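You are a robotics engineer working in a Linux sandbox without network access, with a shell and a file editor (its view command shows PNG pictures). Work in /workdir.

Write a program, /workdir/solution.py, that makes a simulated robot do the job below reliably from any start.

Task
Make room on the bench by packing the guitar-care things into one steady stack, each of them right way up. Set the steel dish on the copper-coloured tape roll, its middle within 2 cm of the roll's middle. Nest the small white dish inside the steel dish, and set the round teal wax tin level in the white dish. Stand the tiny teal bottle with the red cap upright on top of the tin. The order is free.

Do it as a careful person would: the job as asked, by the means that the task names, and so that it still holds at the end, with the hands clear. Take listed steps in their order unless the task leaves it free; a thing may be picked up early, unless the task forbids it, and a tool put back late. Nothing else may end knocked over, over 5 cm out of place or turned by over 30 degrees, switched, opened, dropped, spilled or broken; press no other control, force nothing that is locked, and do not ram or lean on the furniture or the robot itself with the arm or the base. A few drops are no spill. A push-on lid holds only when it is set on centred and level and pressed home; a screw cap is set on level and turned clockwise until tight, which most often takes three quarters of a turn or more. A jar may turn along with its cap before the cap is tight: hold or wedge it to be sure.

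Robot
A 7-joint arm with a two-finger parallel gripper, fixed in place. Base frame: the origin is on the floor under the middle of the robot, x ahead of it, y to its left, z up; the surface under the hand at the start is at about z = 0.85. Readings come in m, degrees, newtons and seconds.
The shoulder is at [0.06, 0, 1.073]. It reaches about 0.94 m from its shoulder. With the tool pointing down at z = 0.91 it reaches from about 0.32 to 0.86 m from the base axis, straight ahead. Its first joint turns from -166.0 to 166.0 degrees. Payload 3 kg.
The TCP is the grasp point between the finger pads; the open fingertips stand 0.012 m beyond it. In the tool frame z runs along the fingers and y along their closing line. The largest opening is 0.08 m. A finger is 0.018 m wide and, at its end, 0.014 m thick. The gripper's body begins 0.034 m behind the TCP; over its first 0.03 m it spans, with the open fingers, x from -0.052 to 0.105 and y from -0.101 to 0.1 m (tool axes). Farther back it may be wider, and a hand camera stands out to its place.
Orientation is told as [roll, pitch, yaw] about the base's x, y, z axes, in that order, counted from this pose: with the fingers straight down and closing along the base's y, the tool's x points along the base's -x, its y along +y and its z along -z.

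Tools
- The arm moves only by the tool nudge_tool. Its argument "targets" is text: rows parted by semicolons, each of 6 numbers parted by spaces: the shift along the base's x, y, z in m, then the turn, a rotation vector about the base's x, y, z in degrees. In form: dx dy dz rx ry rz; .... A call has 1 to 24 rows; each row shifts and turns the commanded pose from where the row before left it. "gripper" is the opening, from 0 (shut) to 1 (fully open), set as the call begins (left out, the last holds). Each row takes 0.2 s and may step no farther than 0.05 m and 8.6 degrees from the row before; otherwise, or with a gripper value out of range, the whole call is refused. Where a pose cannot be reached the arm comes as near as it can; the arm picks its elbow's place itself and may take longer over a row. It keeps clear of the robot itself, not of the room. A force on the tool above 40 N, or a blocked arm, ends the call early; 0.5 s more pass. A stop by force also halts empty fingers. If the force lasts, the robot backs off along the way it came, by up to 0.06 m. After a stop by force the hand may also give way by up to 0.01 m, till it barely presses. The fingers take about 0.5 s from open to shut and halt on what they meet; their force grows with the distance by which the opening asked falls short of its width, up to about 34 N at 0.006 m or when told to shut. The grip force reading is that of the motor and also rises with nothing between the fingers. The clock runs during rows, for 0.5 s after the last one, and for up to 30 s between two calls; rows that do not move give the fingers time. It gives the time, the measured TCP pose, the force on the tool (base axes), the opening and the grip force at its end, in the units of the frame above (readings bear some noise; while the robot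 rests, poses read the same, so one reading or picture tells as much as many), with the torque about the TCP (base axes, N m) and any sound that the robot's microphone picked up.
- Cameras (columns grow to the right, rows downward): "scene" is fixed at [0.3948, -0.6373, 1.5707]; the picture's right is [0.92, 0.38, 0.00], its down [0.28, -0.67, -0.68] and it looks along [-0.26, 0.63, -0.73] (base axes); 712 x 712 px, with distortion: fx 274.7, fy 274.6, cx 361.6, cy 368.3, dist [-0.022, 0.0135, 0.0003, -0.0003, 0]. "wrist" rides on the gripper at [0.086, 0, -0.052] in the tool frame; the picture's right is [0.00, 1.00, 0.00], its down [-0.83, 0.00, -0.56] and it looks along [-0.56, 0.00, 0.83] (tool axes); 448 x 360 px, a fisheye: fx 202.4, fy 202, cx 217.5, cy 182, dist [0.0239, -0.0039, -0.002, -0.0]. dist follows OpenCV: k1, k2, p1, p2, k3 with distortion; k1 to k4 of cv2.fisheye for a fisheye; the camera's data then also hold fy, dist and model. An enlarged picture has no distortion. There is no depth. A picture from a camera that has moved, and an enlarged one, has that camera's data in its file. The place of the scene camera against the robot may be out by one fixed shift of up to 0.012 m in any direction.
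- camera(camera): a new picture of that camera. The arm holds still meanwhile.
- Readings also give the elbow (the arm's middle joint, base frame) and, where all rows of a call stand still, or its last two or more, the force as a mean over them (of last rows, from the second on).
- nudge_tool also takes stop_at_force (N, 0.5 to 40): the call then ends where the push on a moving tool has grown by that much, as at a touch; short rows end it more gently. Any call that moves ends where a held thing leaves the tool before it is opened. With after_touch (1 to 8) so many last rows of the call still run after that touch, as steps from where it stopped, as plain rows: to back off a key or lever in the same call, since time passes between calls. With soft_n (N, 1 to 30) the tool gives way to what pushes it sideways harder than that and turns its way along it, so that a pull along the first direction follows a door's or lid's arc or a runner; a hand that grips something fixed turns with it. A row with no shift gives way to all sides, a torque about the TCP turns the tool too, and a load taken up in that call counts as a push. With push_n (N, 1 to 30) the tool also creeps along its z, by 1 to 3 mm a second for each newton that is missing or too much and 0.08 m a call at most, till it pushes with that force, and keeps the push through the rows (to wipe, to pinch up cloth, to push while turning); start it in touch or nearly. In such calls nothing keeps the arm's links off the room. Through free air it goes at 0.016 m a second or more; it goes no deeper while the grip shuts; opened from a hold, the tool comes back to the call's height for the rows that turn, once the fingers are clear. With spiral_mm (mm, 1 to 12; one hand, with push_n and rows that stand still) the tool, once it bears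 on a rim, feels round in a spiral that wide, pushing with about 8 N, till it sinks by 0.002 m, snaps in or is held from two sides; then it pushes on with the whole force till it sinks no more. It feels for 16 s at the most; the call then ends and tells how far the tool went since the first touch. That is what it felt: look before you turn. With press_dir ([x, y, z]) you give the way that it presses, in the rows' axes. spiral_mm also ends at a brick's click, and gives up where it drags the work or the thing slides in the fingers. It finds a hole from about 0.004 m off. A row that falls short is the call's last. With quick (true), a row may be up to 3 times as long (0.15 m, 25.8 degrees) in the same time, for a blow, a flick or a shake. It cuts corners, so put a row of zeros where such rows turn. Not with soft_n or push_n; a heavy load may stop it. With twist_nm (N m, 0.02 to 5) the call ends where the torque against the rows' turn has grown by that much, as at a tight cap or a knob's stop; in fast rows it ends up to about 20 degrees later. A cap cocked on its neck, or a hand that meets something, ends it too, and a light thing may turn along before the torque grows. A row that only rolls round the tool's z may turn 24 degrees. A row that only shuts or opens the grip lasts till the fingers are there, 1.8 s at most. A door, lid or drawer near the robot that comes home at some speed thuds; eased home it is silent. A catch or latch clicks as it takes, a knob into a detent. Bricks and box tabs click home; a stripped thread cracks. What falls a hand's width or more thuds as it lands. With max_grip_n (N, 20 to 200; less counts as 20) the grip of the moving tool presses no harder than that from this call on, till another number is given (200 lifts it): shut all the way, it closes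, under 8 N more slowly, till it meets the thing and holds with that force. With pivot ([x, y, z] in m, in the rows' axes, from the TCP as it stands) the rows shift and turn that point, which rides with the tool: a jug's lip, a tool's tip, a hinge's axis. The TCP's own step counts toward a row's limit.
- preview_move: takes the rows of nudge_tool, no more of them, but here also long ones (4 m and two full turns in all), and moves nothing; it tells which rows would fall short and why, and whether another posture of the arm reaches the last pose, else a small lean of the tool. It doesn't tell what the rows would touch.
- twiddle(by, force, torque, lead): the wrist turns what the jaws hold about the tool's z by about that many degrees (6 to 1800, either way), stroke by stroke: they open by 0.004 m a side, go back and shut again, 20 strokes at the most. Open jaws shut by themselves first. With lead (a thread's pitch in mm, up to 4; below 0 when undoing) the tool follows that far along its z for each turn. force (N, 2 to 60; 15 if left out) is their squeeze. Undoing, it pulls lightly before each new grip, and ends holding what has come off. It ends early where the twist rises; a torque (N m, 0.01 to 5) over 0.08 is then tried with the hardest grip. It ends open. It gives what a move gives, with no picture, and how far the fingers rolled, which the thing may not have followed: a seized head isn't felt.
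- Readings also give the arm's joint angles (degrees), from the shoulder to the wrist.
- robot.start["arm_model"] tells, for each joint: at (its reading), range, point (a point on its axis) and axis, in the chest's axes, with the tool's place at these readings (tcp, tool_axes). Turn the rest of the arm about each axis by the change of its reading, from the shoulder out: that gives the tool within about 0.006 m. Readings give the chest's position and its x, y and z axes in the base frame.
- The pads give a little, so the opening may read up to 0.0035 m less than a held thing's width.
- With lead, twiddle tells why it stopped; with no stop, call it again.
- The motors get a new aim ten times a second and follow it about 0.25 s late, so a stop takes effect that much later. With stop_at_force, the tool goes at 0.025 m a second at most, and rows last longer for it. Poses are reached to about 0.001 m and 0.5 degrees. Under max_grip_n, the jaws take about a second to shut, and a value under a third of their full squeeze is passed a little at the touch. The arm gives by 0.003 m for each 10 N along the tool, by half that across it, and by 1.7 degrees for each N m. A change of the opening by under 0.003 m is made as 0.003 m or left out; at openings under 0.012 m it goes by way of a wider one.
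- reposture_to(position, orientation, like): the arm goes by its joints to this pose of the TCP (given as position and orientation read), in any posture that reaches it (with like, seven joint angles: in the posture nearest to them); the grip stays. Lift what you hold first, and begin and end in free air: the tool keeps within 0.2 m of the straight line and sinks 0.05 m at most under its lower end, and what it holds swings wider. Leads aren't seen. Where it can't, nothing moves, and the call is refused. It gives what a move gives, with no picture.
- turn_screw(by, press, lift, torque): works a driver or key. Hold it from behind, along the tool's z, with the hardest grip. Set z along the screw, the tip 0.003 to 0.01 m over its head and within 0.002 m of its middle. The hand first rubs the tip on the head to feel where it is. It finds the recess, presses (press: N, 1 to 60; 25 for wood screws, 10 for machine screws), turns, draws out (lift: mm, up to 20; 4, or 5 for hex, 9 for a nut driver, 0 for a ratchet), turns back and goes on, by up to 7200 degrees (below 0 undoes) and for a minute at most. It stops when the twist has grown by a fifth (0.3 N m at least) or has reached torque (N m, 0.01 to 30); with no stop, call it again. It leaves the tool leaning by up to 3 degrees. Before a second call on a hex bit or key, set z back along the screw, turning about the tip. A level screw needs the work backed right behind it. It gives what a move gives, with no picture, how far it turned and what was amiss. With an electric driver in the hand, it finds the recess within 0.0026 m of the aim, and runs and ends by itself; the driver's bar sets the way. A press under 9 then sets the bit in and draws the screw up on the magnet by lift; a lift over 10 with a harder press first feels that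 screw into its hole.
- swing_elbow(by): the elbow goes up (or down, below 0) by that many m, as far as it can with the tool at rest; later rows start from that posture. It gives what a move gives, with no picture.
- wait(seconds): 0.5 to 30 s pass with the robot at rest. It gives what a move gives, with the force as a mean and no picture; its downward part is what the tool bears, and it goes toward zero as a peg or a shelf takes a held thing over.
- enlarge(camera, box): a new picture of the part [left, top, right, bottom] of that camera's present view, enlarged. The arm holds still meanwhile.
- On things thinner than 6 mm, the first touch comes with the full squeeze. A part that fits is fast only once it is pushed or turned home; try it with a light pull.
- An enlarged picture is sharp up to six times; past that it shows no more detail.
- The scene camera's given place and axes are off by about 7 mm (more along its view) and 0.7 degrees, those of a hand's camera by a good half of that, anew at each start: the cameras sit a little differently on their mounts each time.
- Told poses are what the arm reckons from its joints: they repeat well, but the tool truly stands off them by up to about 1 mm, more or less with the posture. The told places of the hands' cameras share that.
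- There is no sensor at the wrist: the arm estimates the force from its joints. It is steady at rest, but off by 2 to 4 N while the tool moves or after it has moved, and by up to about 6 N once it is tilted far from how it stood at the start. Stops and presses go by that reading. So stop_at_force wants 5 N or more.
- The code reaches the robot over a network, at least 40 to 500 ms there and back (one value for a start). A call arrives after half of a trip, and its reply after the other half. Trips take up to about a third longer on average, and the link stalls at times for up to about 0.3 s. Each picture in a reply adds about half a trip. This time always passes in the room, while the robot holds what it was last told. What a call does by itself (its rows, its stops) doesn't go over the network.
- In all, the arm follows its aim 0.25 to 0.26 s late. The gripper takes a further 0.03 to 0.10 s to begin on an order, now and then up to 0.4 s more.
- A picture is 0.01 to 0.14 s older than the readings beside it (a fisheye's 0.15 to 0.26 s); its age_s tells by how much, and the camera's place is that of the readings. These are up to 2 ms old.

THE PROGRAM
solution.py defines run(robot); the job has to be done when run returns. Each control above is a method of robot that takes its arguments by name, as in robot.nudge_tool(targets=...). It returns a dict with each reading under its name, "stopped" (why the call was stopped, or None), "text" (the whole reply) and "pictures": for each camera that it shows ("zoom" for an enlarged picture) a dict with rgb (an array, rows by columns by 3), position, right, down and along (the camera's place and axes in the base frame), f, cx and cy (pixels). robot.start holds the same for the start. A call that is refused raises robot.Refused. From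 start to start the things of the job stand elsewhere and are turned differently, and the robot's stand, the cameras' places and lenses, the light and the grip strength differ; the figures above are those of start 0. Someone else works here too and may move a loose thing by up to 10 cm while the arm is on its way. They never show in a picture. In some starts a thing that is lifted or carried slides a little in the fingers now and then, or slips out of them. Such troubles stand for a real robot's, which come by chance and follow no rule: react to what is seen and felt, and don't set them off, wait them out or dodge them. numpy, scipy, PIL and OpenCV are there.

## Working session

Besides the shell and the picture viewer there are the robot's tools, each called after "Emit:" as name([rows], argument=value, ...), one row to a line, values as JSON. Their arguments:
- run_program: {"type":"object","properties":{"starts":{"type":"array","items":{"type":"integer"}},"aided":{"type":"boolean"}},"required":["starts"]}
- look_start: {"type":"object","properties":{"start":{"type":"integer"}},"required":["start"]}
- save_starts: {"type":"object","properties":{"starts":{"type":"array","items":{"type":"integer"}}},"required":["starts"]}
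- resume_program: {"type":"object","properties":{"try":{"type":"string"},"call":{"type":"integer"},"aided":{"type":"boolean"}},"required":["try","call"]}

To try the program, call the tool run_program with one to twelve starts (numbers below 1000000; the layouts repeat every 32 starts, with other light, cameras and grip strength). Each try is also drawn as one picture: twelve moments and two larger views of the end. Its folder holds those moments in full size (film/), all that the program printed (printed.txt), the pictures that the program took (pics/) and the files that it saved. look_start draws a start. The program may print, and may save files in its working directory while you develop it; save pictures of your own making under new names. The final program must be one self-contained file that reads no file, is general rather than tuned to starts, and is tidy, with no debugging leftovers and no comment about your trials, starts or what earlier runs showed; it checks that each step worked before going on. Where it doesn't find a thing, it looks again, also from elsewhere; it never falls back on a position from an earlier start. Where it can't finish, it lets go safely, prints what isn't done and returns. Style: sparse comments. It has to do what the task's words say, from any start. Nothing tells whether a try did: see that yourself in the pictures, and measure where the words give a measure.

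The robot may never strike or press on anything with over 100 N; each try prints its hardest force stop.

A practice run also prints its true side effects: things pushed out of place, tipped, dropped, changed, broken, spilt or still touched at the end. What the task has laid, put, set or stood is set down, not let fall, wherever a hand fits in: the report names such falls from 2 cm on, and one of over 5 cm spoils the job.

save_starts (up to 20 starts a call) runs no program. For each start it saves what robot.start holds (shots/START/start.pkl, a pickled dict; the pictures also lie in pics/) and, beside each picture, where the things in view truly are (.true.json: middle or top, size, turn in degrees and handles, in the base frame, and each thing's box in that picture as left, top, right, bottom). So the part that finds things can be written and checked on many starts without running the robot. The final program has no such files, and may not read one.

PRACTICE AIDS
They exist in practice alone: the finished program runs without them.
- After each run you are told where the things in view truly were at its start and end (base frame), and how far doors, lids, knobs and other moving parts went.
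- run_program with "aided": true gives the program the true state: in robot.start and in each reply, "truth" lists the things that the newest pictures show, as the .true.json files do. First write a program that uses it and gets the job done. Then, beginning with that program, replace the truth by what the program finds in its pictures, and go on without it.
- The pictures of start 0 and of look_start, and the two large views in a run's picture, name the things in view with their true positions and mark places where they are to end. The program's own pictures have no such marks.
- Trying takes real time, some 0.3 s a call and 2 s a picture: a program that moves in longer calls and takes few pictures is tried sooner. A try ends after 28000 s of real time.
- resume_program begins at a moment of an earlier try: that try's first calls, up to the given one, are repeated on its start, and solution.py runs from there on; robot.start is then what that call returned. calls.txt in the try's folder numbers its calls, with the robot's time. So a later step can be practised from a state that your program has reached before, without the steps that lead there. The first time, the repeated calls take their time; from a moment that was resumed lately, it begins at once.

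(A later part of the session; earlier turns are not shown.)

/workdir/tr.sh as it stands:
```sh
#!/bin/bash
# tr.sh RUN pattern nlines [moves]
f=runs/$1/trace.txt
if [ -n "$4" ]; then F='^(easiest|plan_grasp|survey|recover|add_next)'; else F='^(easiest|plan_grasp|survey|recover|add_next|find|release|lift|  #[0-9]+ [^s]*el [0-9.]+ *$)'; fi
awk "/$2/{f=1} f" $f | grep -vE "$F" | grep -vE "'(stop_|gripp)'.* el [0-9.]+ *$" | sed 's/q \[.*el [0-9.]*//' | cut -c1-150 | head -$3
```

Emit:
run_program(starts=[76,77,78,79,80,81,82,83,84,85,86,87], aided=true)

```text
start 76: the program ran to its end; ended at 422 s after 256 calls; force stops 0; side effects: none; picture: runs/018_start76/film.png
truly, at the start (base frame, m): steel parts dish middle [0.369, 0.225, 0.865], turned 152.0 degrees; roll of copper tape middle [0.536, 0.061, 0.862], turned -73.0 degrees; small oil dish middle [0.273, 0.365, 0.864], turned 67.0 degrees; wax tin middle [0.134, 0.52, 0.865], turned -48.0 degrees; small oil bottle middle [0.478, 0.68, 0.878], turned -45.0 degrees; stained rag middle [0.34, 0.618, 0.88], its own corners [[0.264, 0.671, 0.854], [0.361, 0.525, 0.855], [0.419, 0.571, 0.857], [0.334, 0.696, 0.853]], 71% lying open; truss rod wrench middle [0.454, 0.516, 0.858], turned -45.0 degrees; neck rest middle [0.423, 0.638, 0.877], turned -45.0 degrees; low e tuning key middle [0.233, 0.745, 0.884], turned to 0.0 degrees (shut 0.0, open 360.0); yellow duster middle [-0.019, 0.643, 0.851], its own corners [[-0.21, 0.645, 0.851], [-0.029, 0.459, 0.851], [0.162, 0.64, 0.851], [-0.02, 0.826, 0.851]], 100% lying open; a string tuning key middle [0.21, 0.773, 0.884], turned to 0.0 degrees (shut 0.0, open 360.0); felt polishing wheel middle [0.482, 0.603, 0.867], turned to -0.0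 degrees (shut 0.0, open 360.0)
truly, at the end (base frame, m): steel parts dish middle [0.537, 0.061, 0.88], turned 108.0 degrees; roll of copper tape middle [0.536, 0.061, 0.862], turned -73.0 degrees; small oil dish middle [0.536, 0.061, 0.893], turned 17.0 degrees; wax tin middle [0.536, 0.061, 0.9], turned -117.0 degrees; small oil bottle middle [0.537, 0.062, 0.938], turned -160.0 degrees; white plug adapter middle [0.707, -0.07, 0.875], turned -45.0 degrees; low e string end middle [0.753, 0.222, 0.905]; a string end middle [0.755, 0.222, 0.905]; d string end middle [0.757, 0.223, 0.906]; g string end middle [0.765, 0.221, 0.907]; b string end middle [0.768, 0.221, 0.907]
truly, parts that move: low e tuning key turns from 0 (shut) to 360 (open) degrees: 0 at the start, 0 to 0 on the way, 0 at the end; a string tuning key turns from 0 (shut) to 360 (open) degrees: 0 at the start, 0 to 0 on the way, 0 at the end; felt polishing wheel turns from 0 (shut) to 360 (open) degrees: -0 at the start, -0 to -0 on the way, -0 at the end; d string tuning key turns from 0 (shut) to 360 (open) degrees: 0 at the start, 0 to 0 on the way, 0 at the end; fan rotor turns from 0 (shut) to 360 (open) degrees: -0 at the start, -0 to -0 on the way, -0 at the end; g string tuning key turns from 0 (shut) to 360 (open) degrees: -0 at the start, -0 to -0 on the way, -0 at the end; rotary tool switch slides from 0 (shut) to 8 (open) mm: 0 at the start, 0 to 0 on the way, 0 at the end; fan head turns from -20 (shut) to 20 (open) degrees: 0 at the start, 0 to 0 on the way, 0 at the end
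row 4: the held thing left the tool; the command; the steel dish is no longer where it was; row 5: the held thing left the tool; the command; the steel dish doesn't come down on its seat; While setting a thing aside: row 7: the held thi; The stack is complete.
cpu 82 [([0.536, 0.061, 0.862], 0), ([0.537, 0.061, 0.88], 0), ([0.536, 0.061, 0.893], 0), ([0.536, 0.061, 0.9], 0), ([0.537, 0.062, 0.938], 0)]

start 77: the program ran to its end; ended at 236 s after 152 calls; force stops 0; side effects: none; picture: runs/018_start77/film.png
truly, at the start (base frame, m): steel parts dish middle [0.374, 0.304, 0.865], turned -173.0 degrees; roll of copper tape middle [0.632, 0.383, 0.862], turned -12.0 degrees; small oil dish middle [0.091, 0.37, 0.864], turned 64.0 degrees; wax tin middle [0.224, 0.42, 0.865], turned -60.0 degrees; small oil bottle middle [0.158, 0.769, 0.878], turned 0.0 degrees
truly, at the end (base frame, m): steel parts dish middle [0.631, 0.383, 0.88], turned -133.0 degrees; roll of copper tape middle [0.632, 0.383, 0.862], turned -13.0 degrees; small oil dish middle [0.632, 0.383, 0.893], turned 4.0 degrees; wax tin middle [0.632, 0.383, 0.9], turned -100.0 degrees; small oil bottle middle [0.633, 0.383, 0.938], turned -135.0 degrees
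truly, parts that move: pickup selector lever turns from -30 (shut) to 30 (open) degrees: 0 at the start, 0 to 0 on the way, 0 at the end; level knob turns from 0 (shut) to 300 (open) degrees: 0 at the start, 0 to 0 on the way, 0 at the end; treble knob turns from 0 (shut) to 300 (open) degrees: 0 at the start, 0 to 0 on the way, 0 at the end; bass knob turns from 0 (shut) to 300 (open) degrees: 0 at the start, 0 to 0 on the way, 0 at the end; low e tuning key turns from 0 (shut) to 360 (open) degrees: 0 at the start, 0 to 0 on the way, 0 at the end; rotary tool switch slides from 0 (shut) to 8 (open) mm: 0 at the start, 0 to 0 on the way, 0 at the end; fan rotor turns from 0 (shut) to 360 (open) degrees: -0 at the start, -0 to -0 on the way, -0 at the end; fan head turns from -20 (shut) to 20 (open) degrees: 0 at the start, 0 to 0 on the way, 0 at the end
The stack is complete.
cpu 34 [([0.632, 0.383, 0.862], 0), ([0.631, 0.383, 0.88], 0), ([0.632, 0.383, 0.893], 0), ([0.632, 0.383, 0.9], 0), ([0.633, 0.383, 0.938], 0)]

start 78: the program ran to its end; ended at 227 s after 150 calls; force stops 0; side effects: none; picture: runs/018_start78/film.png
truly, at the start (base frame, m): steel parts dish middle [0.356, 0.291, 0.865], turned 141.0 degrees; roll of copper tape middle [0.53, 0.029, 0.862], turned 82.0 degrees; small oil dish middle [0.049, 0.475, 0.864], turned 128.0 degrees; wax tin middle [0.167, 0.52, 0.865], turned 70.0 degrees; small oil bottle middle [0.408, 0.68, 0.878], turned -45.0 degrees; grey ruled work mat middle [0.52, 0.449, 0.854], turned -45.0 degrees; truss rod wrench middle [0.384, 0.516, 0.858], turned -45.0 degrees; electric guitar middle [0.467, 0.525, 0.885], turned -45.0 degrees; shim packet middle [0.538, 0.515, 0.858], turned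 -25.0 degrees; bass knob middle [0.699, 0.449, 0.929], turned to 0.0 degrees (shut 0.0, open 300.0); loaded pickguard middle [0.751, 0.36, 1.034], turned -39.0 degrees; treble knob middle [0.726, 0.425, 0.941], turned to 0.0 degrees (shut 0.0, open 300.0); white wire offcut middle [0.504, 0.585, 0.865]; black key case middle [0.514, 0.579, 0.859], turned -37.0 degrees; neck rest middle [0.352, 0.638, 0.877], turned -45.0 degrees; stained rag middle [0.27, 0.618, 0.88], its own corners [[0.193, 0.671, 0.854], [0.291, 0.525, 0.855], [0.349, 0.571, 0.857], [0.263, 0.696, 0.853]], 71% lying open
truly, at the end (base frame, m): steel parts dish middle [0.53, 0.028, 0.88], turned 102.0 degrees; roll of copper tape middle [0.53, 0.029, 0.862], turned 82.0 degrees; small oil dish middle [0.528, 0.031, 0.893], turned 36.0 degrees; wax tin middle [0.528, 0.031, 0.9], turned -13.0 degrees; small oil bottle middle [0.528, 0.031, 0.938], turned -174.0 degrees; white plug adapter middle [0.636, -0.071, 0.875], turned -45.0 degrees; cross screwdriver middle [0.786, -0.027, 0.865], turned -43.0 degrees; electric guitar middle [0.467, 0.525, 0.885], turned -45.0 degrees
truly, parts that move: bass knob turns from 0 (shut) to 300 (open) degrees: 0 at the start, 0 to 0 on the way, 0 at the end; treble knob turns from 0 (shut) to 300 (open) degrees: 0 at the start, 0 to 0 on the way, 0 at the end; felt polishing wheel turns from 0 (shut) to 360 (open) degrees: -0 at the start, -0 to -0 on the way, -0 at the end; rotary tool switch slides from 0 (shut) to 8 (open) mm: 0 at the start, 0 to 0 on the way, 0 at the end; low e tuning key turns from 0 (shut) to 360 (open) degrees: 0 at the start, 0 to 0 on the way, 0 at the end; a string tuning key turns from 0 (shut) to 360 (open) degrees: 0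 at the start, 0 to 0 on the way, 0 at the end; d string tuning key turns from 0 (shut) to 360 (open) degrees: 0 at the start, 0 to 0 on the way, 0 at the end; high e tuning key turns from 0 (shut) to 360 (open) degrees: -0 at the start, -0 to -0 on the way, -0 at the end
The stack is complete.
cpu 37 [([0.53, 0.029, 0.862], 0), ([0.53, 0.028, 0.88], 0), ([0.528, 0.031, 0.893], 0), ([0.528, 0.031, 0.9], 2), ([0.528, 0.031, 0.938], 2)]

start 79: the program ran to its end; ended at 262 s after 170 calls; force stops 0; side effects: none; picture: runs/018_start79/film.png
truly, at the start (base frame, m): steel parts dish middle [0.27, 0.451, 0.865], turned -117.0 degrees; roll of copper tape middle [0.604, 0.421, 0.862], turned -138.0 degrees; small oil dish middle [0.006, 0.53, 0.864], turned 156.0 degrees; wax tin middle [0.07, 0.413, 0.865], turned -25.0 degrees; small oil bottle middle [0.058, 0.869, 0.878], turned 0.0 degrees; yellow duster middle [-0.268, 0.492, 0.851], its own corners [[-0.405, 0.358, 0.851], [-0.145, 0.354, 0.851], [-0.138, 0.617, 0.851], [-0.398, 0.621, 0.851]], 100% lying open; stained rag middle [0.004, 0.728, 0.88], its own corners [[-0.088, 0.711, 0.854], [0.084, 0.677, 0.855], [0.093, 0.75, 0.857], [-0.056, 0.778, 0.853]], 71% lying open; low e tuning key middle [-0.162, 0.742, 0.884], turned to 0.0 degrees (shut 0.0, open 360.0); a string tuning key middle [-0.198, 0.746, 0.884], turned to 0.0 degrees (shut 0.0, open 360.0); d string tuning key middle [-0.234, 0.749, 0.884], turned to 0.0 degrees (shut 0.0, open 360.0); neck rest middle [0.048, 0.8, 0.877], turned 0.0 degrees
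truly, at the end (base frame, m): steel parts dish middle [0.605, 0.421, 0.88], turned -137.0 degrees; roll of copper tape middle [0.604, 0.421, 0.862], turned -138.0 degrees; small oil dish middle [0.605, 0.421, 0.893], turned 101.0 degrees; wax tin middle [0.605, 0.421, 0.9], turned -75.0 degrees; small oil bottle middle [0.605, 0.421, 0.938], turned -136.0 degrees; white plug adapter middle [0.75, 0.5, 0.875], turned 0.0 degrees
truly, parts that move: low e tuning key turns from 0 (shut) to 360 (open) degrees: 0 at the start, 0 to 0 on the way, 0 at the end; a string tuning key turns from 0 (shut) to 360 (open) degrees: 0 at the start, 0 to 0 on the way, 0 at the end; d string tuning key turns from 0 (shut) to 360 (open) degrees: 0 at the start, 0 to 0 on the way, 0 at the end; fan rotor turns from 0 (shut) to 360 (open) degrees: -0 at the start, -0 to -0 on the way, -0 at the end; fan head turns from -20 (shut) to 20 (open) degrees: 0 at the start, 0 to 0 on the way, 0 at the end; rotary tool switch slides from 0 (shut) to 8 (open) mm: 0 at the start, 0 to 0 on the way, 0 at the end
the white dish is no longer where it was; The stack is complete.
cpu 40 [([0.604, 0.421, 0.862], 0), ([0.605, 0.421, 0.88], 0), ([0.605, 0.421, 0.893], 0), ([0.605, 0.421, 0.9], 0), ([0.605, 0.421, 0.938], 0)]

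start 80: the program ran to its end; ended at 319 s after 168 calls; force stops 0; side effects: none; picture: runs/018_start80/film.png
truly, at the start (base frame, m): steel parts dish middle [0.554, 0.371, 0.865], turned -118.0 degrees; roll of copper tape middle [0.716, 0.345, 0.862], turned -141.0 degrees; small oil dish middle [0.218, 0.32, 0.864], turned 140.0 degrees; wax tin middle [0.204, 0.419, 0.865], turned -22.0 degrees; small oil bottle middle [0.258, 0.769, 0.878], turned 0.0 degrees; truss rod wrench middle [0.356, 0.636, 0.858], turned 0.0 degrees; stained rag middle [0.204, 0.628, 0.88], its own corners [[0.112, 0.611, 0.854], [0.284, 0.577, 0.855], [0.293, 0.65, 0.857], [0.144, 0.678, 0.853]], 71% lying open; neck rest middle [0.248, 0.7, 0.877], turned 0.0 degrees
truly, at the end (base frame, m): steel parts dish middle [0.717, 0.344, 0.88], turned -140.0 degrees; roll of copper tape middle [0.716, 0.345, 0.862], turned -141.0 degrees; small oil dish middle [0.718, 0.344, 0.893], turned 110.0 degrees; wax tin middle [0.718, 0.344, 0.9], turned -51.0 degrees; small oil bottle middle [0.719, 0.342, 0.938], turned -145.0 degrees
truly, parts that move: felt polishing wheel turns from 0 (shut) to 360 (open) degrees: -0 at the start, -0 to -0 on the way, -0 at the end; pickup selector lever turns from -30 (shut) to 30 (open) degrees: 0 at the start, 0 to 0 on the way, 0 at the end; bass knob turns from 0 (shut) to 300 (open) degrees: 0 at the start, 0 to 0 on the way, 0 at the end; treble knob turns from 0 (shut) to 300 (open) degrees: 0 at the start, 0 to 0 on the way, 0 at the end; level knob turns from 0 (shut) to 300 (open) degrees: 0 at the start, 0 to 0 on the way, 0 at the end; low e tuning key turns from 0 (shut) to 360 (open) degrees: 0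 at the start, 0 to 0 on the way, 0 at the end; a string tuning key turns from 0 (shut) to 360 (open) degrees: 0 at the start, 0 to 0 on the way, 0 at the end; d string tuning key turns from 0 (shut) to 360 (open) degrees: 0 at the start, 0 to 0 on the way, 0 at the end
the wax tin is no longer where it was; The stack is complete.
cpu 45 [([0.716, 0.345, 0.862], 0), ([0.717, 0.344, 0.88], 0), ([0.718, 0.344, 0.893], 0), ([0.718, 0.344, 0.9], 0), ([0.719, 0.342, 0.938], 0)]

start 81: the program ran to its end; ended at 537 s after 313 calls; force stops 0; side effects: none; picture: runs/018_start81/film.png
truly, at the start (base frame, m): steel parts dish middle [0.41, 0.357, 0.865], turned -119.0 degrees; roll of copper tape middle [0.597, 0.329, 0.862], turned -66.0 degrees; small oil dish middle [0.136, 0.294, 0.864], turned -98.0 degrees; wax tin middle [0.269, 0.282, 0.865], turned -50.0 degrees; small oil bottle middle [0.158, 0.769, 0.878], turned 0.0 degrees; stained rag middle [0.104, 0.628, 0.88], its own corners [[0.012, 0.611, 0.854], [0.184, 0.577, 0.855], [0.193, 0.65, 0.857], [0.044, 0.678, 0.853]], 71% lying open; truss rod wrench middle [0.256, 0.636, 0.858], turned 0.0 degrees; neck rest middle [0.148, 0.7, 0.877], turned 0.0 degrees; grey ruled work mat middle [0.4, 0.685, 0.854], turned 0.0 degrees; rotary tool switch middle [0.186, 0.815, 0.903], slid to 0.0 (shut 0.0, open 0.008); cordless rotary tool middle [0.192, 0.796, 0.881], turned -164.0 degrees; white wire offcut middle [0.293, 0.77, 0.865]; low e tuning key middle [-0.062, 0.642, 0.884], turned to 0.0 degrees (shut 0.0, open 360.0); black bench mat middle [0.066, 0.733, 0.851], turned 0.0 degrees; long blue microfibre cloth middle [0.244, 0.79, 0.869]; black key case middle [0.304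, 0.773, 0.859], turned 8.0 degrees
truly, at the end (base frame, m): steel parts dish middle [0.596, 0.329, 0.88], turned -158.0 degrees; roll of copper tape middle [0.597, 0.329, 0.862], turned -66.0 degrees; small oil dish middle [0.596, 0.329, 0.893], turned -58.0 degrees; wax tin middle [0.596, 0.329, 0.9], turned -68.0 degrees; small oil bottle middle [0.596, 0.33, 0.938], turned 170.0 degrees
truly, parts that move: rotary tool switch slides from 0 (shut) to 8 (open) mm: 0 at the start, 0 to 0 on the way, 0 at the end; low e tuning key turns from 0 (shut) to 360 (open) degrees: 0 at the start, 0 to 0 on the way, 0 at the end; felt polishing wheel turns from 0 (shut) to 360 (open) degrees: -0 at the start, -0 to -0 on the way, -0 at the end; a string tuning key turns from 0 (shut) to 360 (open) degrees: 0 at the start, 0 to 0 on the way, 0 at the end; d string tuning key turns from 0 (shut) to 360 (open) degrees: 0 at the start, 0 to 0 on the way, 0 at the end; fan rotor turns from 0 (shut) to 360 (open) degrees: -0 at the start, -0 to -0 on the way, -0 at the end; fan head turns from -20 (shut) to 20 (open) degrees: 0 at the start, 0 to 0 on the way, 0 at the end
the steel dish is no longer where it was; row 7: the held thing left the tool; the command; found oil b t89 z0.860 (90 0.862); the oil bottle is no longer where it was; found oil b t88 z0.861 (90 0.862); the oil bottle has to be taken another way; found oil b t89 z0.858 (90 0.861); the oil bottle has to be taken another way; found oil b t89 z0.859 (90 0.862); the oil bottle has to be taken another way; The stack is complete.
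cpu 100 [([0.597, 0.329, 0.862], 0), ([0.596, 0.329, 0.88], 0), ([0.596, 0.329, 0.893], 0), ([0.596, 0.329, 0.9], 0), ([0.596, 0.33, 0.938], 0)]

start 82: the program ran to its end; ended at 263 s after 150 calls; force stops 0; side effects: none; picture: runs/018_start82/film.png
truly, at the start (base frame, m): steel parts dish middle [0.297, 0.276, 0.865], turned 23.0 degrees; roll of copper tape middle [0.523, 0.012, 0.862], turned 12.0 degrees; small oil dish middle [0.08, 0.388, 0.864], turned 98.0 degrees; wax tin middle [0.14, 0.528, 0.865], turned 135.0 degrees; small oil bottle middle [0.408, 0.68, 0.878], turned -45.0 degrees; yellow duster middle [-0.09, 0.643, 0.851], its own corners [[-0.281, 0.645, 0.851], [-0.099, 0.459, 0.851], [0.091, 0.64, 0.851], [-0.09, 0.826, 0.851]], 100% lying open
truly, at the end (base frame, m): steel parts dish middle [0.522, 0.012, 0.88], turned -28.0 degrees; roll of copper tape middle [0.523, 0.012, 0.862], turned 12.0 degrees; small oil dish middle [0.521, 0.011, 0.893], turned -2.0 degrees; wax tin middle [0.521, 0.011, 0.9], turned 55.0 degrees; small oil bottle middle [0.521, 0.011, 0.938], turned -174.0 degrees; white plug adapter middle [0.636, -0.071, 0.875], turned -45.0 degrees; low e string end middle [0.682, 0.221, 0.905]; a string end middle [0.684, 0.222, 0.905]; d string end middle [0.686, 0.223, 0.906]; g string end middle [0.694, 0.221, 0.907]; b string end middle [0.697, 0.221, 0.907]; cross screwdriver middle [0.786, -0.027, 0.865], turned -43.0 degrees
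truly, parts that move: felt polishing wheel turns from 0 (shut) to 360 (open) degrees: -0 at the start, -0 to -0 on the way, -0 at the end; low e tuning key turns from 0 (shut) to 360 (open) degrees: 0 at the start, 0 to 0 on the way, 0 at the end; a string tuning key turns from 0 (shut) to 360 (open) degrees: 0 at the start, 0 to 0 on the way, 0 at the end; d string tuning key turns from 0 (shut) to 360 (open) degrees: 0 at the start, 0 to 0 on the way, 0 at the end; fan rotor turns from 0 (shut) to 360 (open) degrees: -0 at the start, -0 to -0 on the way, -0 at the end; fan head turns from -20 (shut) to 20 (open) degrees: 0 at the start, 0 to 0 on the way, 0 at the end; rotary tool switch slides from 0 (shut) to 8 (open) mm: 0 at the start, 0 to 0 on the way, 0 at the end
The stack is complete.
cpu 37 [([0.523, 0.012, 0.862], 0), ([0.522, 0.012, 0.88], 0), ([0.521, 0.011, 0.893], 0), ([0.521, 0.011, 0.9], 0), ([0.521, 0.011, 0.938], 0)]

start 83: the program ran to its end; ended at 340 s after 203 calls; force stops 0; side effects: none; picture: runs/018_start83/film.png
truly, at the start (base frame, m): steel parts dish middle [0.553, 0.505, 0.865], turned -105.0 degrees; roll of copper tape middle [0.693, 0.413, 0.862], turned 111.0 degrees; small oil dish middle [0.242, 0.35, 0.864], turned 175.0 degrees; wax tin middle [0.094, 0.496, 0.865], turned -72.0 degrees; small oil bottle middle [0.108, 0.819, 0.878], turned 0.0 degrees; stained rag middle [0.054, 0.678, 0.88], its own corners [[-0.038, 0.661, 0.854], [0.134, 0.627, 0.855], [0.143, 0.7, 0.857], [-0.006, 0.728, 0.853]], 71% lying open; yellow duster middle [-0.218, 0.442, 0.851], its own corners [[-0.355, 0.308, 0.851], [-0.095, 0.304, 0.851], [-0.088, 0.567, 0.851], [-0.348, 0.571, 0.851]], 100% lying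 open; low e tuning key middle [-0.112, 0.692, 0.884], turned to 0.0 degrees (shut 0.0, open 360.0); a string tuning key middle [-0.148, 0.696, 0.884], turned to 0.0 degrees (shut 0.0, open 360.0); d string tuning key middle [-0.184, 0.699, 0.884], turned to 0.0 degrees (shut 0.0, open 360.0)
truly, at the end (base frame, m): steel parts dish middle [0.694, 0.412, 0.88], turned -57.0 degrees; roll of copper tape middle [0.693, 0.413, 0.862], turned 111.0 degrees; small oil dish middle [0.694, 0.411, 0.893], turned 152.0 degrees; wax tin middle [0.694, 0.411, 0.9], turned -144.0 degrees; small oil bottle middle [0.695, 0.412, 0.938], turned -145.0 degrees
truly, parts that move: low e tuning key turns from 0 (shut) to 360 (open) degrees: 0 at the start, 0 to 0 on the way, 0 at the end; a string tuning key turns from 0 (shut) to 360 (open) degrees: 0 at the start, 0 to 0 on the way, 0 at the end; d string tuning key turns from 0 (shut) to 360 (open) degrees: 0 at the start, 0 to 0 on the way, 0 at the end; pickup selector lever turns from -30 (shut) to 30 (open) degrees: 0 at the start, 0 to 0 on the way, 0 at the end; felt polishing wheel turns from 0 (shut) to 360 (open) degrees: -0 at the start, -0 to -0 on the way, -0 at the end; fan rotor turns from 0 (shut) to 360 (open) degrees: -0 at the start, -0 to -0 on the way, -0 at the end; fan head turns from -20 (shut) to 20 (open) degrees: 0 at the start, 0 to 0 on the way, 0 at the end; rotary tool switch slides from 0 (shut) to 8 (open) mm: 0 at the start, 0 to 0 on the way, 0 at the end
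row 7: the held thing left the tool; the command; row 11: the held thing left the tool; the comman; The stack is complete.
cpu 67 [([0.693, 0.413, 0.862], 0), ([0.694, 0.412, 0.88], 0), ([0.694, 0.411, 0.893], 0), ([0.694, 0.411, 0.9], 1), ([0.695, 0.412, 0.938], 1)]

start 84: the program ran to its end; ended at 211 s after 145 calls; force stops 0; side effects: none; picture: runs/018_start84/film.png
truly, at the start (base frame, m): steel parts dish middle [0.218, -0.212, 0.865], turned 113.0 degrees; roll of copper tape middle [0.113, -0.362, 0.862], turned 151.0 degrees; small oil dish middle [0.374, -0.279, 0.864], turned -128.0 degrees; wax tin middle [0.35, -0.124, 0.865], turned 109.0 degrees; small oil bottle middle [0.644, -0.443, 0.878], turned -135.0 degrees; truss rod wrench middle [0.481, -0.419, 0.858], turned -135.0 degrees; grey ruled work mat middle [0.414, -0.555, 0.854], turned -135.0 degrees; electric guitar middle [0.49, -0.503, 0.885], turned -135.0 degrees; shim packet middle [0.48, -0.573, 0.858], turned -115.0 degrees; stained rag middle [0.582, -0.305, 0.88], its own corners [[0.635, -0.229, 0.854], [0.49, -0.326, 0.855], [0.535, -0.384, 0.857], [0.661, -0.298, 0.853]], 71% lying open; low e string end middle [0.186, -0.717, 0.905]; felt polishing wheel middle [0.567, -0.447, 0.867], turned to -0.0 degrees (shut 0.0, open 360.0); a string end middle [0.187, -0.72, 0.905]; d string end middle [0.187, -0.721, 0.906]; g string end middle [0.185, -0.729, 0.907]; maple offcut middle [0.595, -0.307, 0.88], turned -145.0 degrees
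truly, at the end (base frame, m): steel parts dish middle [0.114, -0.363, 0.88], turned 23.0 degrees; roll of copper tape middle [0.113, -0.362, 0.862], turned 151.0 degrees; small oil dish middle [0.114, -0.363, 0.893], turned -168.0 degrees; wax tin middle [0.114, -0.363, 0.9], turned 49.0 degrees; small oil bottle middle [0.114, -0.363, 0.938], turned 106.0 degrees
truly, parts that move: felt polishing wheel turns from 0 (shut) to 360 (open) degrees: -0 at the start, -0 to -0 on the way, -0 at the end; low e tuning key turns from 0 (shut) to 360 (open) degrees: 0 at the start, 0 to 0 on the way, 0 at the end; a string tuning key turns from 0 (shut) to 360 (open) degrees: 0 at the start, 0 to 0 on the way, 0 at the end; d string tuning key turns from 0 (shut) to 360 (open) degrees: 0 at the start, 0 to 0 on the way, 0 at the end; rotary tool switch slides from 0 (shut) to 8 (open) mm: 0 at the start, 0 to 0 on the way, 0 at the end; fan rotor turns from 0 (shut) to 360 (open) degrees: -0 at the start, -0 to -0 on the way, -0 at the end; fan head turns from -20 (shut) to 20 (open) degrees: 0 at the start, 0 to 0 on the way, 0 at the end
The stack is complete.
cpu 37 [([0.113, -0.362, 0.862], 0), ([0.114, -0.363, 0.88], 0), ([0.114, -0.363, 0.893], 0), ([0.114, -0.363, 0.9], 0), ([0.114, -0.363, 0.938], 0)]

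start 85: the program ran to its end; ended at 271 s after 152 calls; force stops 0; side effects: none; picture: runs/018_start85/film.png
truly, at the start (base frame, m): steel parts dish middle [0.361, 0.361, 0.865], turned -119.0 degrees; roll of copper tape middle [0.589, 0.435, 0.862], turned -115.0 degrees; small oil dish middle [0.102, 0.386, 0.864], turned 89.0 degrees; wax tin middle [0.188, 0.45, 0.865], turned -114.0 degrees; small oil bottle middle [0.158, 0.769, 0.878], turned 0.0 degrees
truly, at the end (base frame, m): steel parts dish middle [0.589, 0.434, 0.88], turned -146.0 degrees; roll of copper tape middle [0.589, 0.435, 0.862], turned -115.0 degrees; small oil dish middle [0.588, 0.433, 0.893], turned 99.0 degrees; wax tin middle [0.588, 0.433, 0.9], turned -75.0 degrees; small oil bottle middle [0.588, 0.433, 0.938], turned -135.0 degrees
truly, parts that move: pickup selector lever turns from -30 (shut) to 30 (open) degrees: 0 at the start, 0 to 0 on the way, 0 at the end; level knob turns from 0 (shut) to 300 (open) degrees: 0 at the start, 0 to 0 on the way, 0 at the end; treble knob turns from 0 (shut) to 300 (open) degrees: 0 at the start, 0 to 0 on the way, 0 at the end; bass knob turns from 0 (shut) to 300 (open) degrees: 0 at the start, 0 to 0 on the way, 0 at the end; low e tuning key turns from 0 (shut) to 360 (open) degrees: 0 at the start, 0 to 0 on the way, 0 at the end; a string tuning key turns from 0 (shut) to 360 (open) degrees: 0 at the start, 0 to 0 on the way, 0 at the end; d string tuning key turns from 0 (shut) to 360 (open) degrees: 0 at the start, 0 to 0 on the way, 0 at the end; b string tuning key turns from 0 (shut) to 360 (open) degrees: -0 at the start, -0 to -0 on the way, -0 at the end
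The stack is complete.
cpu 34 [([0.589, 0.435, 0.862], 0), ([0.589, 0.434, 0.88], 0), ([0.588, 0.433, 0.893], 0), ([0.588, 0.433, 0.9], 0), ([0.588, 0.433, 0.938], 0)]

start 86: the program ran to its end; ended at 224 s after 146 calls; force stops 0; side effects: none; picture: runs/018_start86/film.png
truly, at the start (base frame, m): steel parts dish middle [0.357, 0.31, 0.865], turned 45.0 degrees; roll of copper tape middle [0.416, 0.17, 0.862], turned 32.0 degrees; small oil dish middle [0.239, 0.479, 0.864], turned 26.0 degrees; wax tin middle [0.105, 0.371, 0.865], turned -100.0 degrees; small oil bottle middle [0.479, 0.68, 0.878], turned -45.0 degrees; white plug adapter middle [0.707, -0.071, 0.875], turned -45.0 degrees; electric guitar middle [0.538, 0.525, 0.885], turned -45.0 degrees; cross screwdriver middle [0.857, -0.027, 0.865], turned -43.0 degrees; loaded pickguard middle [0.822, 0.36, 1.034], turned -39.0 degrees
truly, at the end (base frame, m): steel parts dish middle [0.417, 0.17, 0.88], turned 44.0 degrees; roll of copper tape middle [0.416, 0.17, 0.862], turned 32.0 degrees; small oil dish middle [0.418, 0.169, 0.893], turned -14.0 degrees; wax tin middle [0.418, 0.169, 0.9], turned -150.0 degrees; small oil bottle middle [0.417, 0.169, 0.938], turned -155.0 degrees
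truly, parts that move: bass knob turns from 0 (shut) to 300 (open) degrees: 0 at the start, 0 to 0 on the way, 0 at the end; low e tuning key turns from 0 (shut) to 360 (open) degrees: 0 at the start, 0 to 0 on the way, 0 at the end; a string tuning key turns from 0 (shut) to 360 (open) degrees: 0 at the start, 0 to 0 on the way, 0 at the end; felt polishing wheel turns from 0 (shut) to 360 (open) degrees: -0 at the start, -0 to -0 on the way, -0 at the end; rotary tool switch slides from 0 (shut) to 8 (open) mm: 0 at the start, 0 to 0 on the way, 0 at the end; high e tuning key turns from 0 (shut) to 360 (open) degrees: -0 at the start, -0 to -0 on the way, -0 at the end; fan rotor turns from 0 (shut) to 360 (open) degrees: -0 at the start, -0 to -0 on the way, -0 at the end; fan head turns from -20 (shut) to 20 (open) degrees: 0 at the start, 0 to 0 on the way, 0 at the end
The stack is complete.
cpu 43 [([0.416, 0.17, 0.862], 0), ([0.417, 0.17, 0.88], 0), ([0.418, 0.169, 0.893], 0), ([0.418, 0.169, 0.9], 0), ([0.417, 0.169, 0.938], 0)]

start 87: the program ran to its end; ended at 284 s after 180 calls; force stops 0; side effects: none; picture: runs/018_start87/film.png
truly, at the start (base frame, m): steel parts dish middle [0.293, 0.255, 0.865], turned -88.0 degrees; roll of copper tape middle [0.6, 0.03, 0.862], turned 63.0 degrees; small oil dish middle [0.132, 0.49, 0.864], turned 151.0 degrees; wax tin middle [0.253, 0.409, 0.865], turned 14.0 degrees; small oil bottle middle [0.479, 0.68, 0.878], turned -45.0 degrees; truss rod wrench middle [0.454, 0.516, 0.858], turned -45.0 degrees; stained rag middle [0.34, 0.618, 0.88], its own corners [[0.264, 0.671, 0.854], [0.361, 0.525, 0.855], [0.419, 0.571, 0.857], [0.334, 0.696, 0.853]], 71% lying open; grey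 ruled work mat middle [0.59, 0.449, 0.854], turned -45.0 degrees
truly, at the end (base frame, m): steel parts dish middle [0.599, 0.029, 0.88], turned -127.0 degrees; roll of copper tape middle [0.6, 0.03, 0.862], turned 63.0 degrees; small oil dish middle [0.596, 0.034, 0.893], turned 71.0 degrees; wax tin middle [0.596, 0.034, 0.9], turned -47.0 degrees; small oil bottle middle [0.596, 0.034, 0.938], turned -175.0 degrees; white plug adapter middle [0.707, -0.071, 0.875], turned -45.0 degrees; cross screwdriver middle [0.857, -0.027, 0.865], turned -43.0 degrees; electric guitar middle [0.538, 0.525, 0.885], turned -45.0 degrees
truly, parts that move: treble knob turns from 0 (shut) to 300 (open) degrees: 0 at the start, 0 to 0 on the way, 0 at the end; bass knob turns from 0 (shut) to 300 (open) degrees: 0 at the start, 0 to 0 on the way, 0 at the end; low e tuning key turns from 0 (shut) to 360 (open) degrees: 0 at the start, 0 to 0 on the way, 0 at the end; a string tuning key turns from 0 (shut) to 360 (open) degrees: 0 at the start, 0 to 0 on the way, 0 at the end; d string tuning key turns from 0 (shut) to 360 (open) degrees: 0 at the start, 0 to 0 on the way, 0 at the end; b string tuning key turns from 0 (shut) to 360 (open) degrees: -0 at the start, -0 to -0 on the way, -0 at the end; g string tuning key turns from 0 (shut) to 360 (open) degrees: -0 at the start, -0 to -0 on the way, -0 at the end; felt polishing wheel turns from 0 (shut) to 360 (open) degrees: -0 at the start, -0 to -0 on the way, -0 at the end
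the wax tin doesn't sit right; found wax t t3 z0.898 (3 0.900); The stack is complete.
cpu 49 [([0.6, 0.03, 0.862], 0), ([0.599, 0.029, 0.88], 0), ([0.596, 0.034, 0.893], 0), ([0.596, 0.034, 0.9], 1), ([0.596, 0.034, 0.938], 1)]
```

```bash
cd /workdir && ./tr.sh 018_start81 "found oil" 90
```

```text
found oil b t89 z0.860 (90 0.862)
  pose [0.3429, 0.5238, 0.8665] [199.9, -0.0, -19.2, 0.0] cost 3.07
    fit oil bottle pic 60 sup 0.62 foot [0.3397, 0.4957, 0.8613] tilt 89.3 d [0.7, -1.2, 1.3] ERR [-0.8, -1.5, -0.4] 90
    fit oil bottle pic 61 sup 0.00 foot [0.3398, 0.4963, 0.8615] tilt 88.0 d [0.2, 0.6, 0.2] ERR [-0.8, -0.9, 0.3] 90
Setback: the oil bottle is no longer where it was
look_near oil bottle [0.34, 0.496, 0.861] 
    fit oil bottle pic 63 sup 0.39 foot [0.3434, 0.5211, 0.8467] tilt 13.9 d [-1.2, -12.6, -3.3] ERR [-0.3, 6.6, 7.2] 90
    fit oil bottle pic 67 sup 0.94 foot [0.3389, 0.4959, 0.8599] tilt 88.1 d [-0.5, -1.0, 2.3] ERR [-1.5, -1.3, -1.3] 90
found oil b t88 z0.861 (90 0.862)
  pose [0.3427, 0.5204, 0.8672] [199.7, -0.0, 1.9, 0.0] cost 3.75
    fit oil bottle pic 68 sup 0.80 foot [0.34, 0.4965, 0.862] tilt 90.2 d [1.0, 0.6, 2.1] ERR [-0.6, -0.7, -0.1] 90
    fit oil bottle pic 69 sup 0.86 foot [0.34, 0.4963, 0.8622] tilt 90.2 d [0.0, -0.2, 0.2] ERR [-0.5, -0.8, 0.2] 90
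take  
put 
Setback: the oil bottle has to be taken another way
park
  pose [0.4048, 0.3575, 0.8789] [114.0, -0.0, 50.0, 0.0] cost 4.97
  #199 336.4  {'stop_': 5} [0.4055, 0.3583, 0.88] [0.5, 49.9, 160.2] op 0.0214 F [0.7, -1.7, 3.3]  stopped in row 9: the force on the tool changed by 
take_stock
    fit wax tin pic 71 sup 0.81 foot [0.5963, 0.33, 0.884] tilt 0.4 d [0.2, 0.8, -1.0] ERR [0.3, 0.9, -1.0] 1
look_near oil bottle [0.395, 0.362, 0.858] 
    fit oil bottle pic 73 sup 0.43 foot [0.4131, 0.3659, 0.8525] tilt 24.4 d [-10.4, 17.0, 2.5] ERR [1.0, -5.8, 12.5] 90
    fit oil bottle pic 77 sup 0.97 foot [0.393, 0.3691, 0.8574] tilt 89.2 d [0.4, 0.6, -2.1] ERR [-0.5, 0.5, -3.2] 90
found oil b t89 z0.858 (90 0.861)
  pose [0.4172, 0.3631, 0.8643] [120.6, -0.0, 0.8, 0.0] cost 3.23
    fit oil bottle pic 78 sup 0.84 foot [0.3934, 0.3675, 0.862] tilt 90.2 d [0.4, -1.5, 4.6] ERR [-0.1, -0.9, 0.9] 90
    fit oil bottle pic 79 sup 0.88 foot [0.3934, 0.3675, 0.8619] tilt 90.2 d [0.0, -0.0, -0.2] ERR [-0.1, -0.9, 0.8] 90
take  
put 
Setback: the oil bottle has to be taken another way
park
  pose [0.3311, 0.3509, 0.88] [67.7, -0.0, 55.0, 0.0] cost 4.46
  #233 398.1  {'stop_': 5} [0.3309, 0.3508, 0.8807] [0.3, 55.2, 119.9] op 0.0212 F [0.4, -3.2, 1.2]  stopped in row 8: the force on the tool changed b
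take_stock
    fit wax tin pic 81 sup 0.82 foot [0.5967, 0.3303, 0.8831] tilt 0.5 d [0.2, 0.1, -1.9] ERR [0.7, 1.2, -1.9] 1
look_near oil bottle [0.326, 0.36, 0.857] 
    fit oil bottle pic 83 sup 0.07 foot [0.337, 0.3204, 0.8471] tilt 1.3 d [-0.1, 2.3, -2.9] ERR [0.4, -21.5, 8.2] 90
    fit oil bottle pic 87 sup 0.93 foot [0.3257, 0.3619, 0.8585] tilt 88.8 d [1.2, 0.7, -2.3] ERR [0.9, -0.3, -3.0] 90
found oil b t89 z0.859 (90 0.862)
  pose [0.3383, 0.3392, 0.8654] [68.4, -0.0, -8.8, 0.0] cost 3.10
    fit oil bottle pic 88 sup 0.88 foot [0.325, 0.361, 0.8626] tilt 90.2 d [-0.7, -0.9, 4.1] ERR [0.3, -1.2, 0.5] 90
    fit oil bottle pic 89 sup 0.89 foot [0.3249, 0.3611, 0.8618] tilt 89.8 d [-0.1, 0.1, -0.7] ERR [0.2, -1.0, -0.1] 90
take  
put 
Setback: the oil bottle has to be taken another way
park
  pose [0.3302, 0.3512, 0.8807] [67.6, -0.0, 55.0, 0.0] cost 3.46
  #268 456.7  {'stop_': 5} [0.33, 0.3509, 0.882] [0.4, 55.0, 120.3] op 0.0212 F [0.5, -2.8, 1.5]  stopped in row 8: the force on the tool changed by a
take_stock
    fit wax tin pic 91 sup 0.83 foot [0.5962, 0.3303, 0.8837] tilt 0.4 d [-1.1, 0.6, -1.3] ERR [0.2, 1.1, -1.3] 1
look_near oil bottle [0.328, 0.356, 0.856] 
    fit oil bottle pic 93 sup 0.88 foot [0.3259, 0.3573, 0.8488] tilt 0.3 d [0.7, 1.9, -1.2] ERR [-1.1, 0.2, -1.1] 0
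    fit oil bottle pic 97 sup 0.85 foot [0.3267, 0.3574, 0.8481] tilt 0.2 d [0.1, 0.2, -0.3] ERR [-0.4, 0.4, -1.8] 0
  pose [0.3258, 0.3561, 0.8963] [183.0, -0.0, 14.0, 0.0] cost 1.70
    fit oil bottle pic 98 sup 0.90 foot [0.3261, 0.3569, 0.8495] tilt 0.2 d [-0.6, -0.5, 1.3] ERR [-0.9, 0.0, -0.4] 0
    fit oil bottle pic 99 sup 0.87 foot [0.3262, 0.357, 0.8504] tilt 0.5 d [0.1, 0.0, 0.9] ERR [-0.7, 0.1, 0.5] 0
take  
put 
  pose [0.5959, 0.3322, 0.9635] [88.2, -0.2, 14.6, 0.0] cost 0.23
    fit oil bottle pic 100 sup 0.85 foot [0.5964, 0.3295, 0.9268] tilt 0.6 d [-0.1, -2.0, -0.4] ERR [-0.3, -0.5, -0.1] 0
    fit wax tin pic 100 sup 0.67 foot [0.5959, 0.3284, 0.8852] tilt 0.3 d [-1.5, -2.7, 0.2] ERR [-0.1, -0.6, 0.2] 1
  #304 525.5  {'stop_': 5} [0.5946, 0.332, 0.9634] [-0.5, 14.7, 119.9] op 0.0136 F [-0.4, -1.2, -1.5]  stopped in row 5: the force on the tool changed
    fit oil bottle pic 101 sup 0.85 foot [0.5957, 0.3293, 0.915] tilt 0.0 d [-0.6, 0.5, 0.4] ERR [-0.3, -0.7, 0.1] 1
    fit oil bottle pic 102 sup 0.85 foot [0.5957, 0.3293, 0.9149] tilt 0.1 d [-0.2, 0.9, -0.1] ERR [-0.3, -0.7, -0.0] 0
take_stock
    fit oil bottle pic 104 sup 0.77 foot [0.5947, 0.33, 0.9155] tilt 0.6 d [-1.1, 0.7, 0.5] ERR [-1.6, 0.1, 0.6] 0
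The stack is complete.
```

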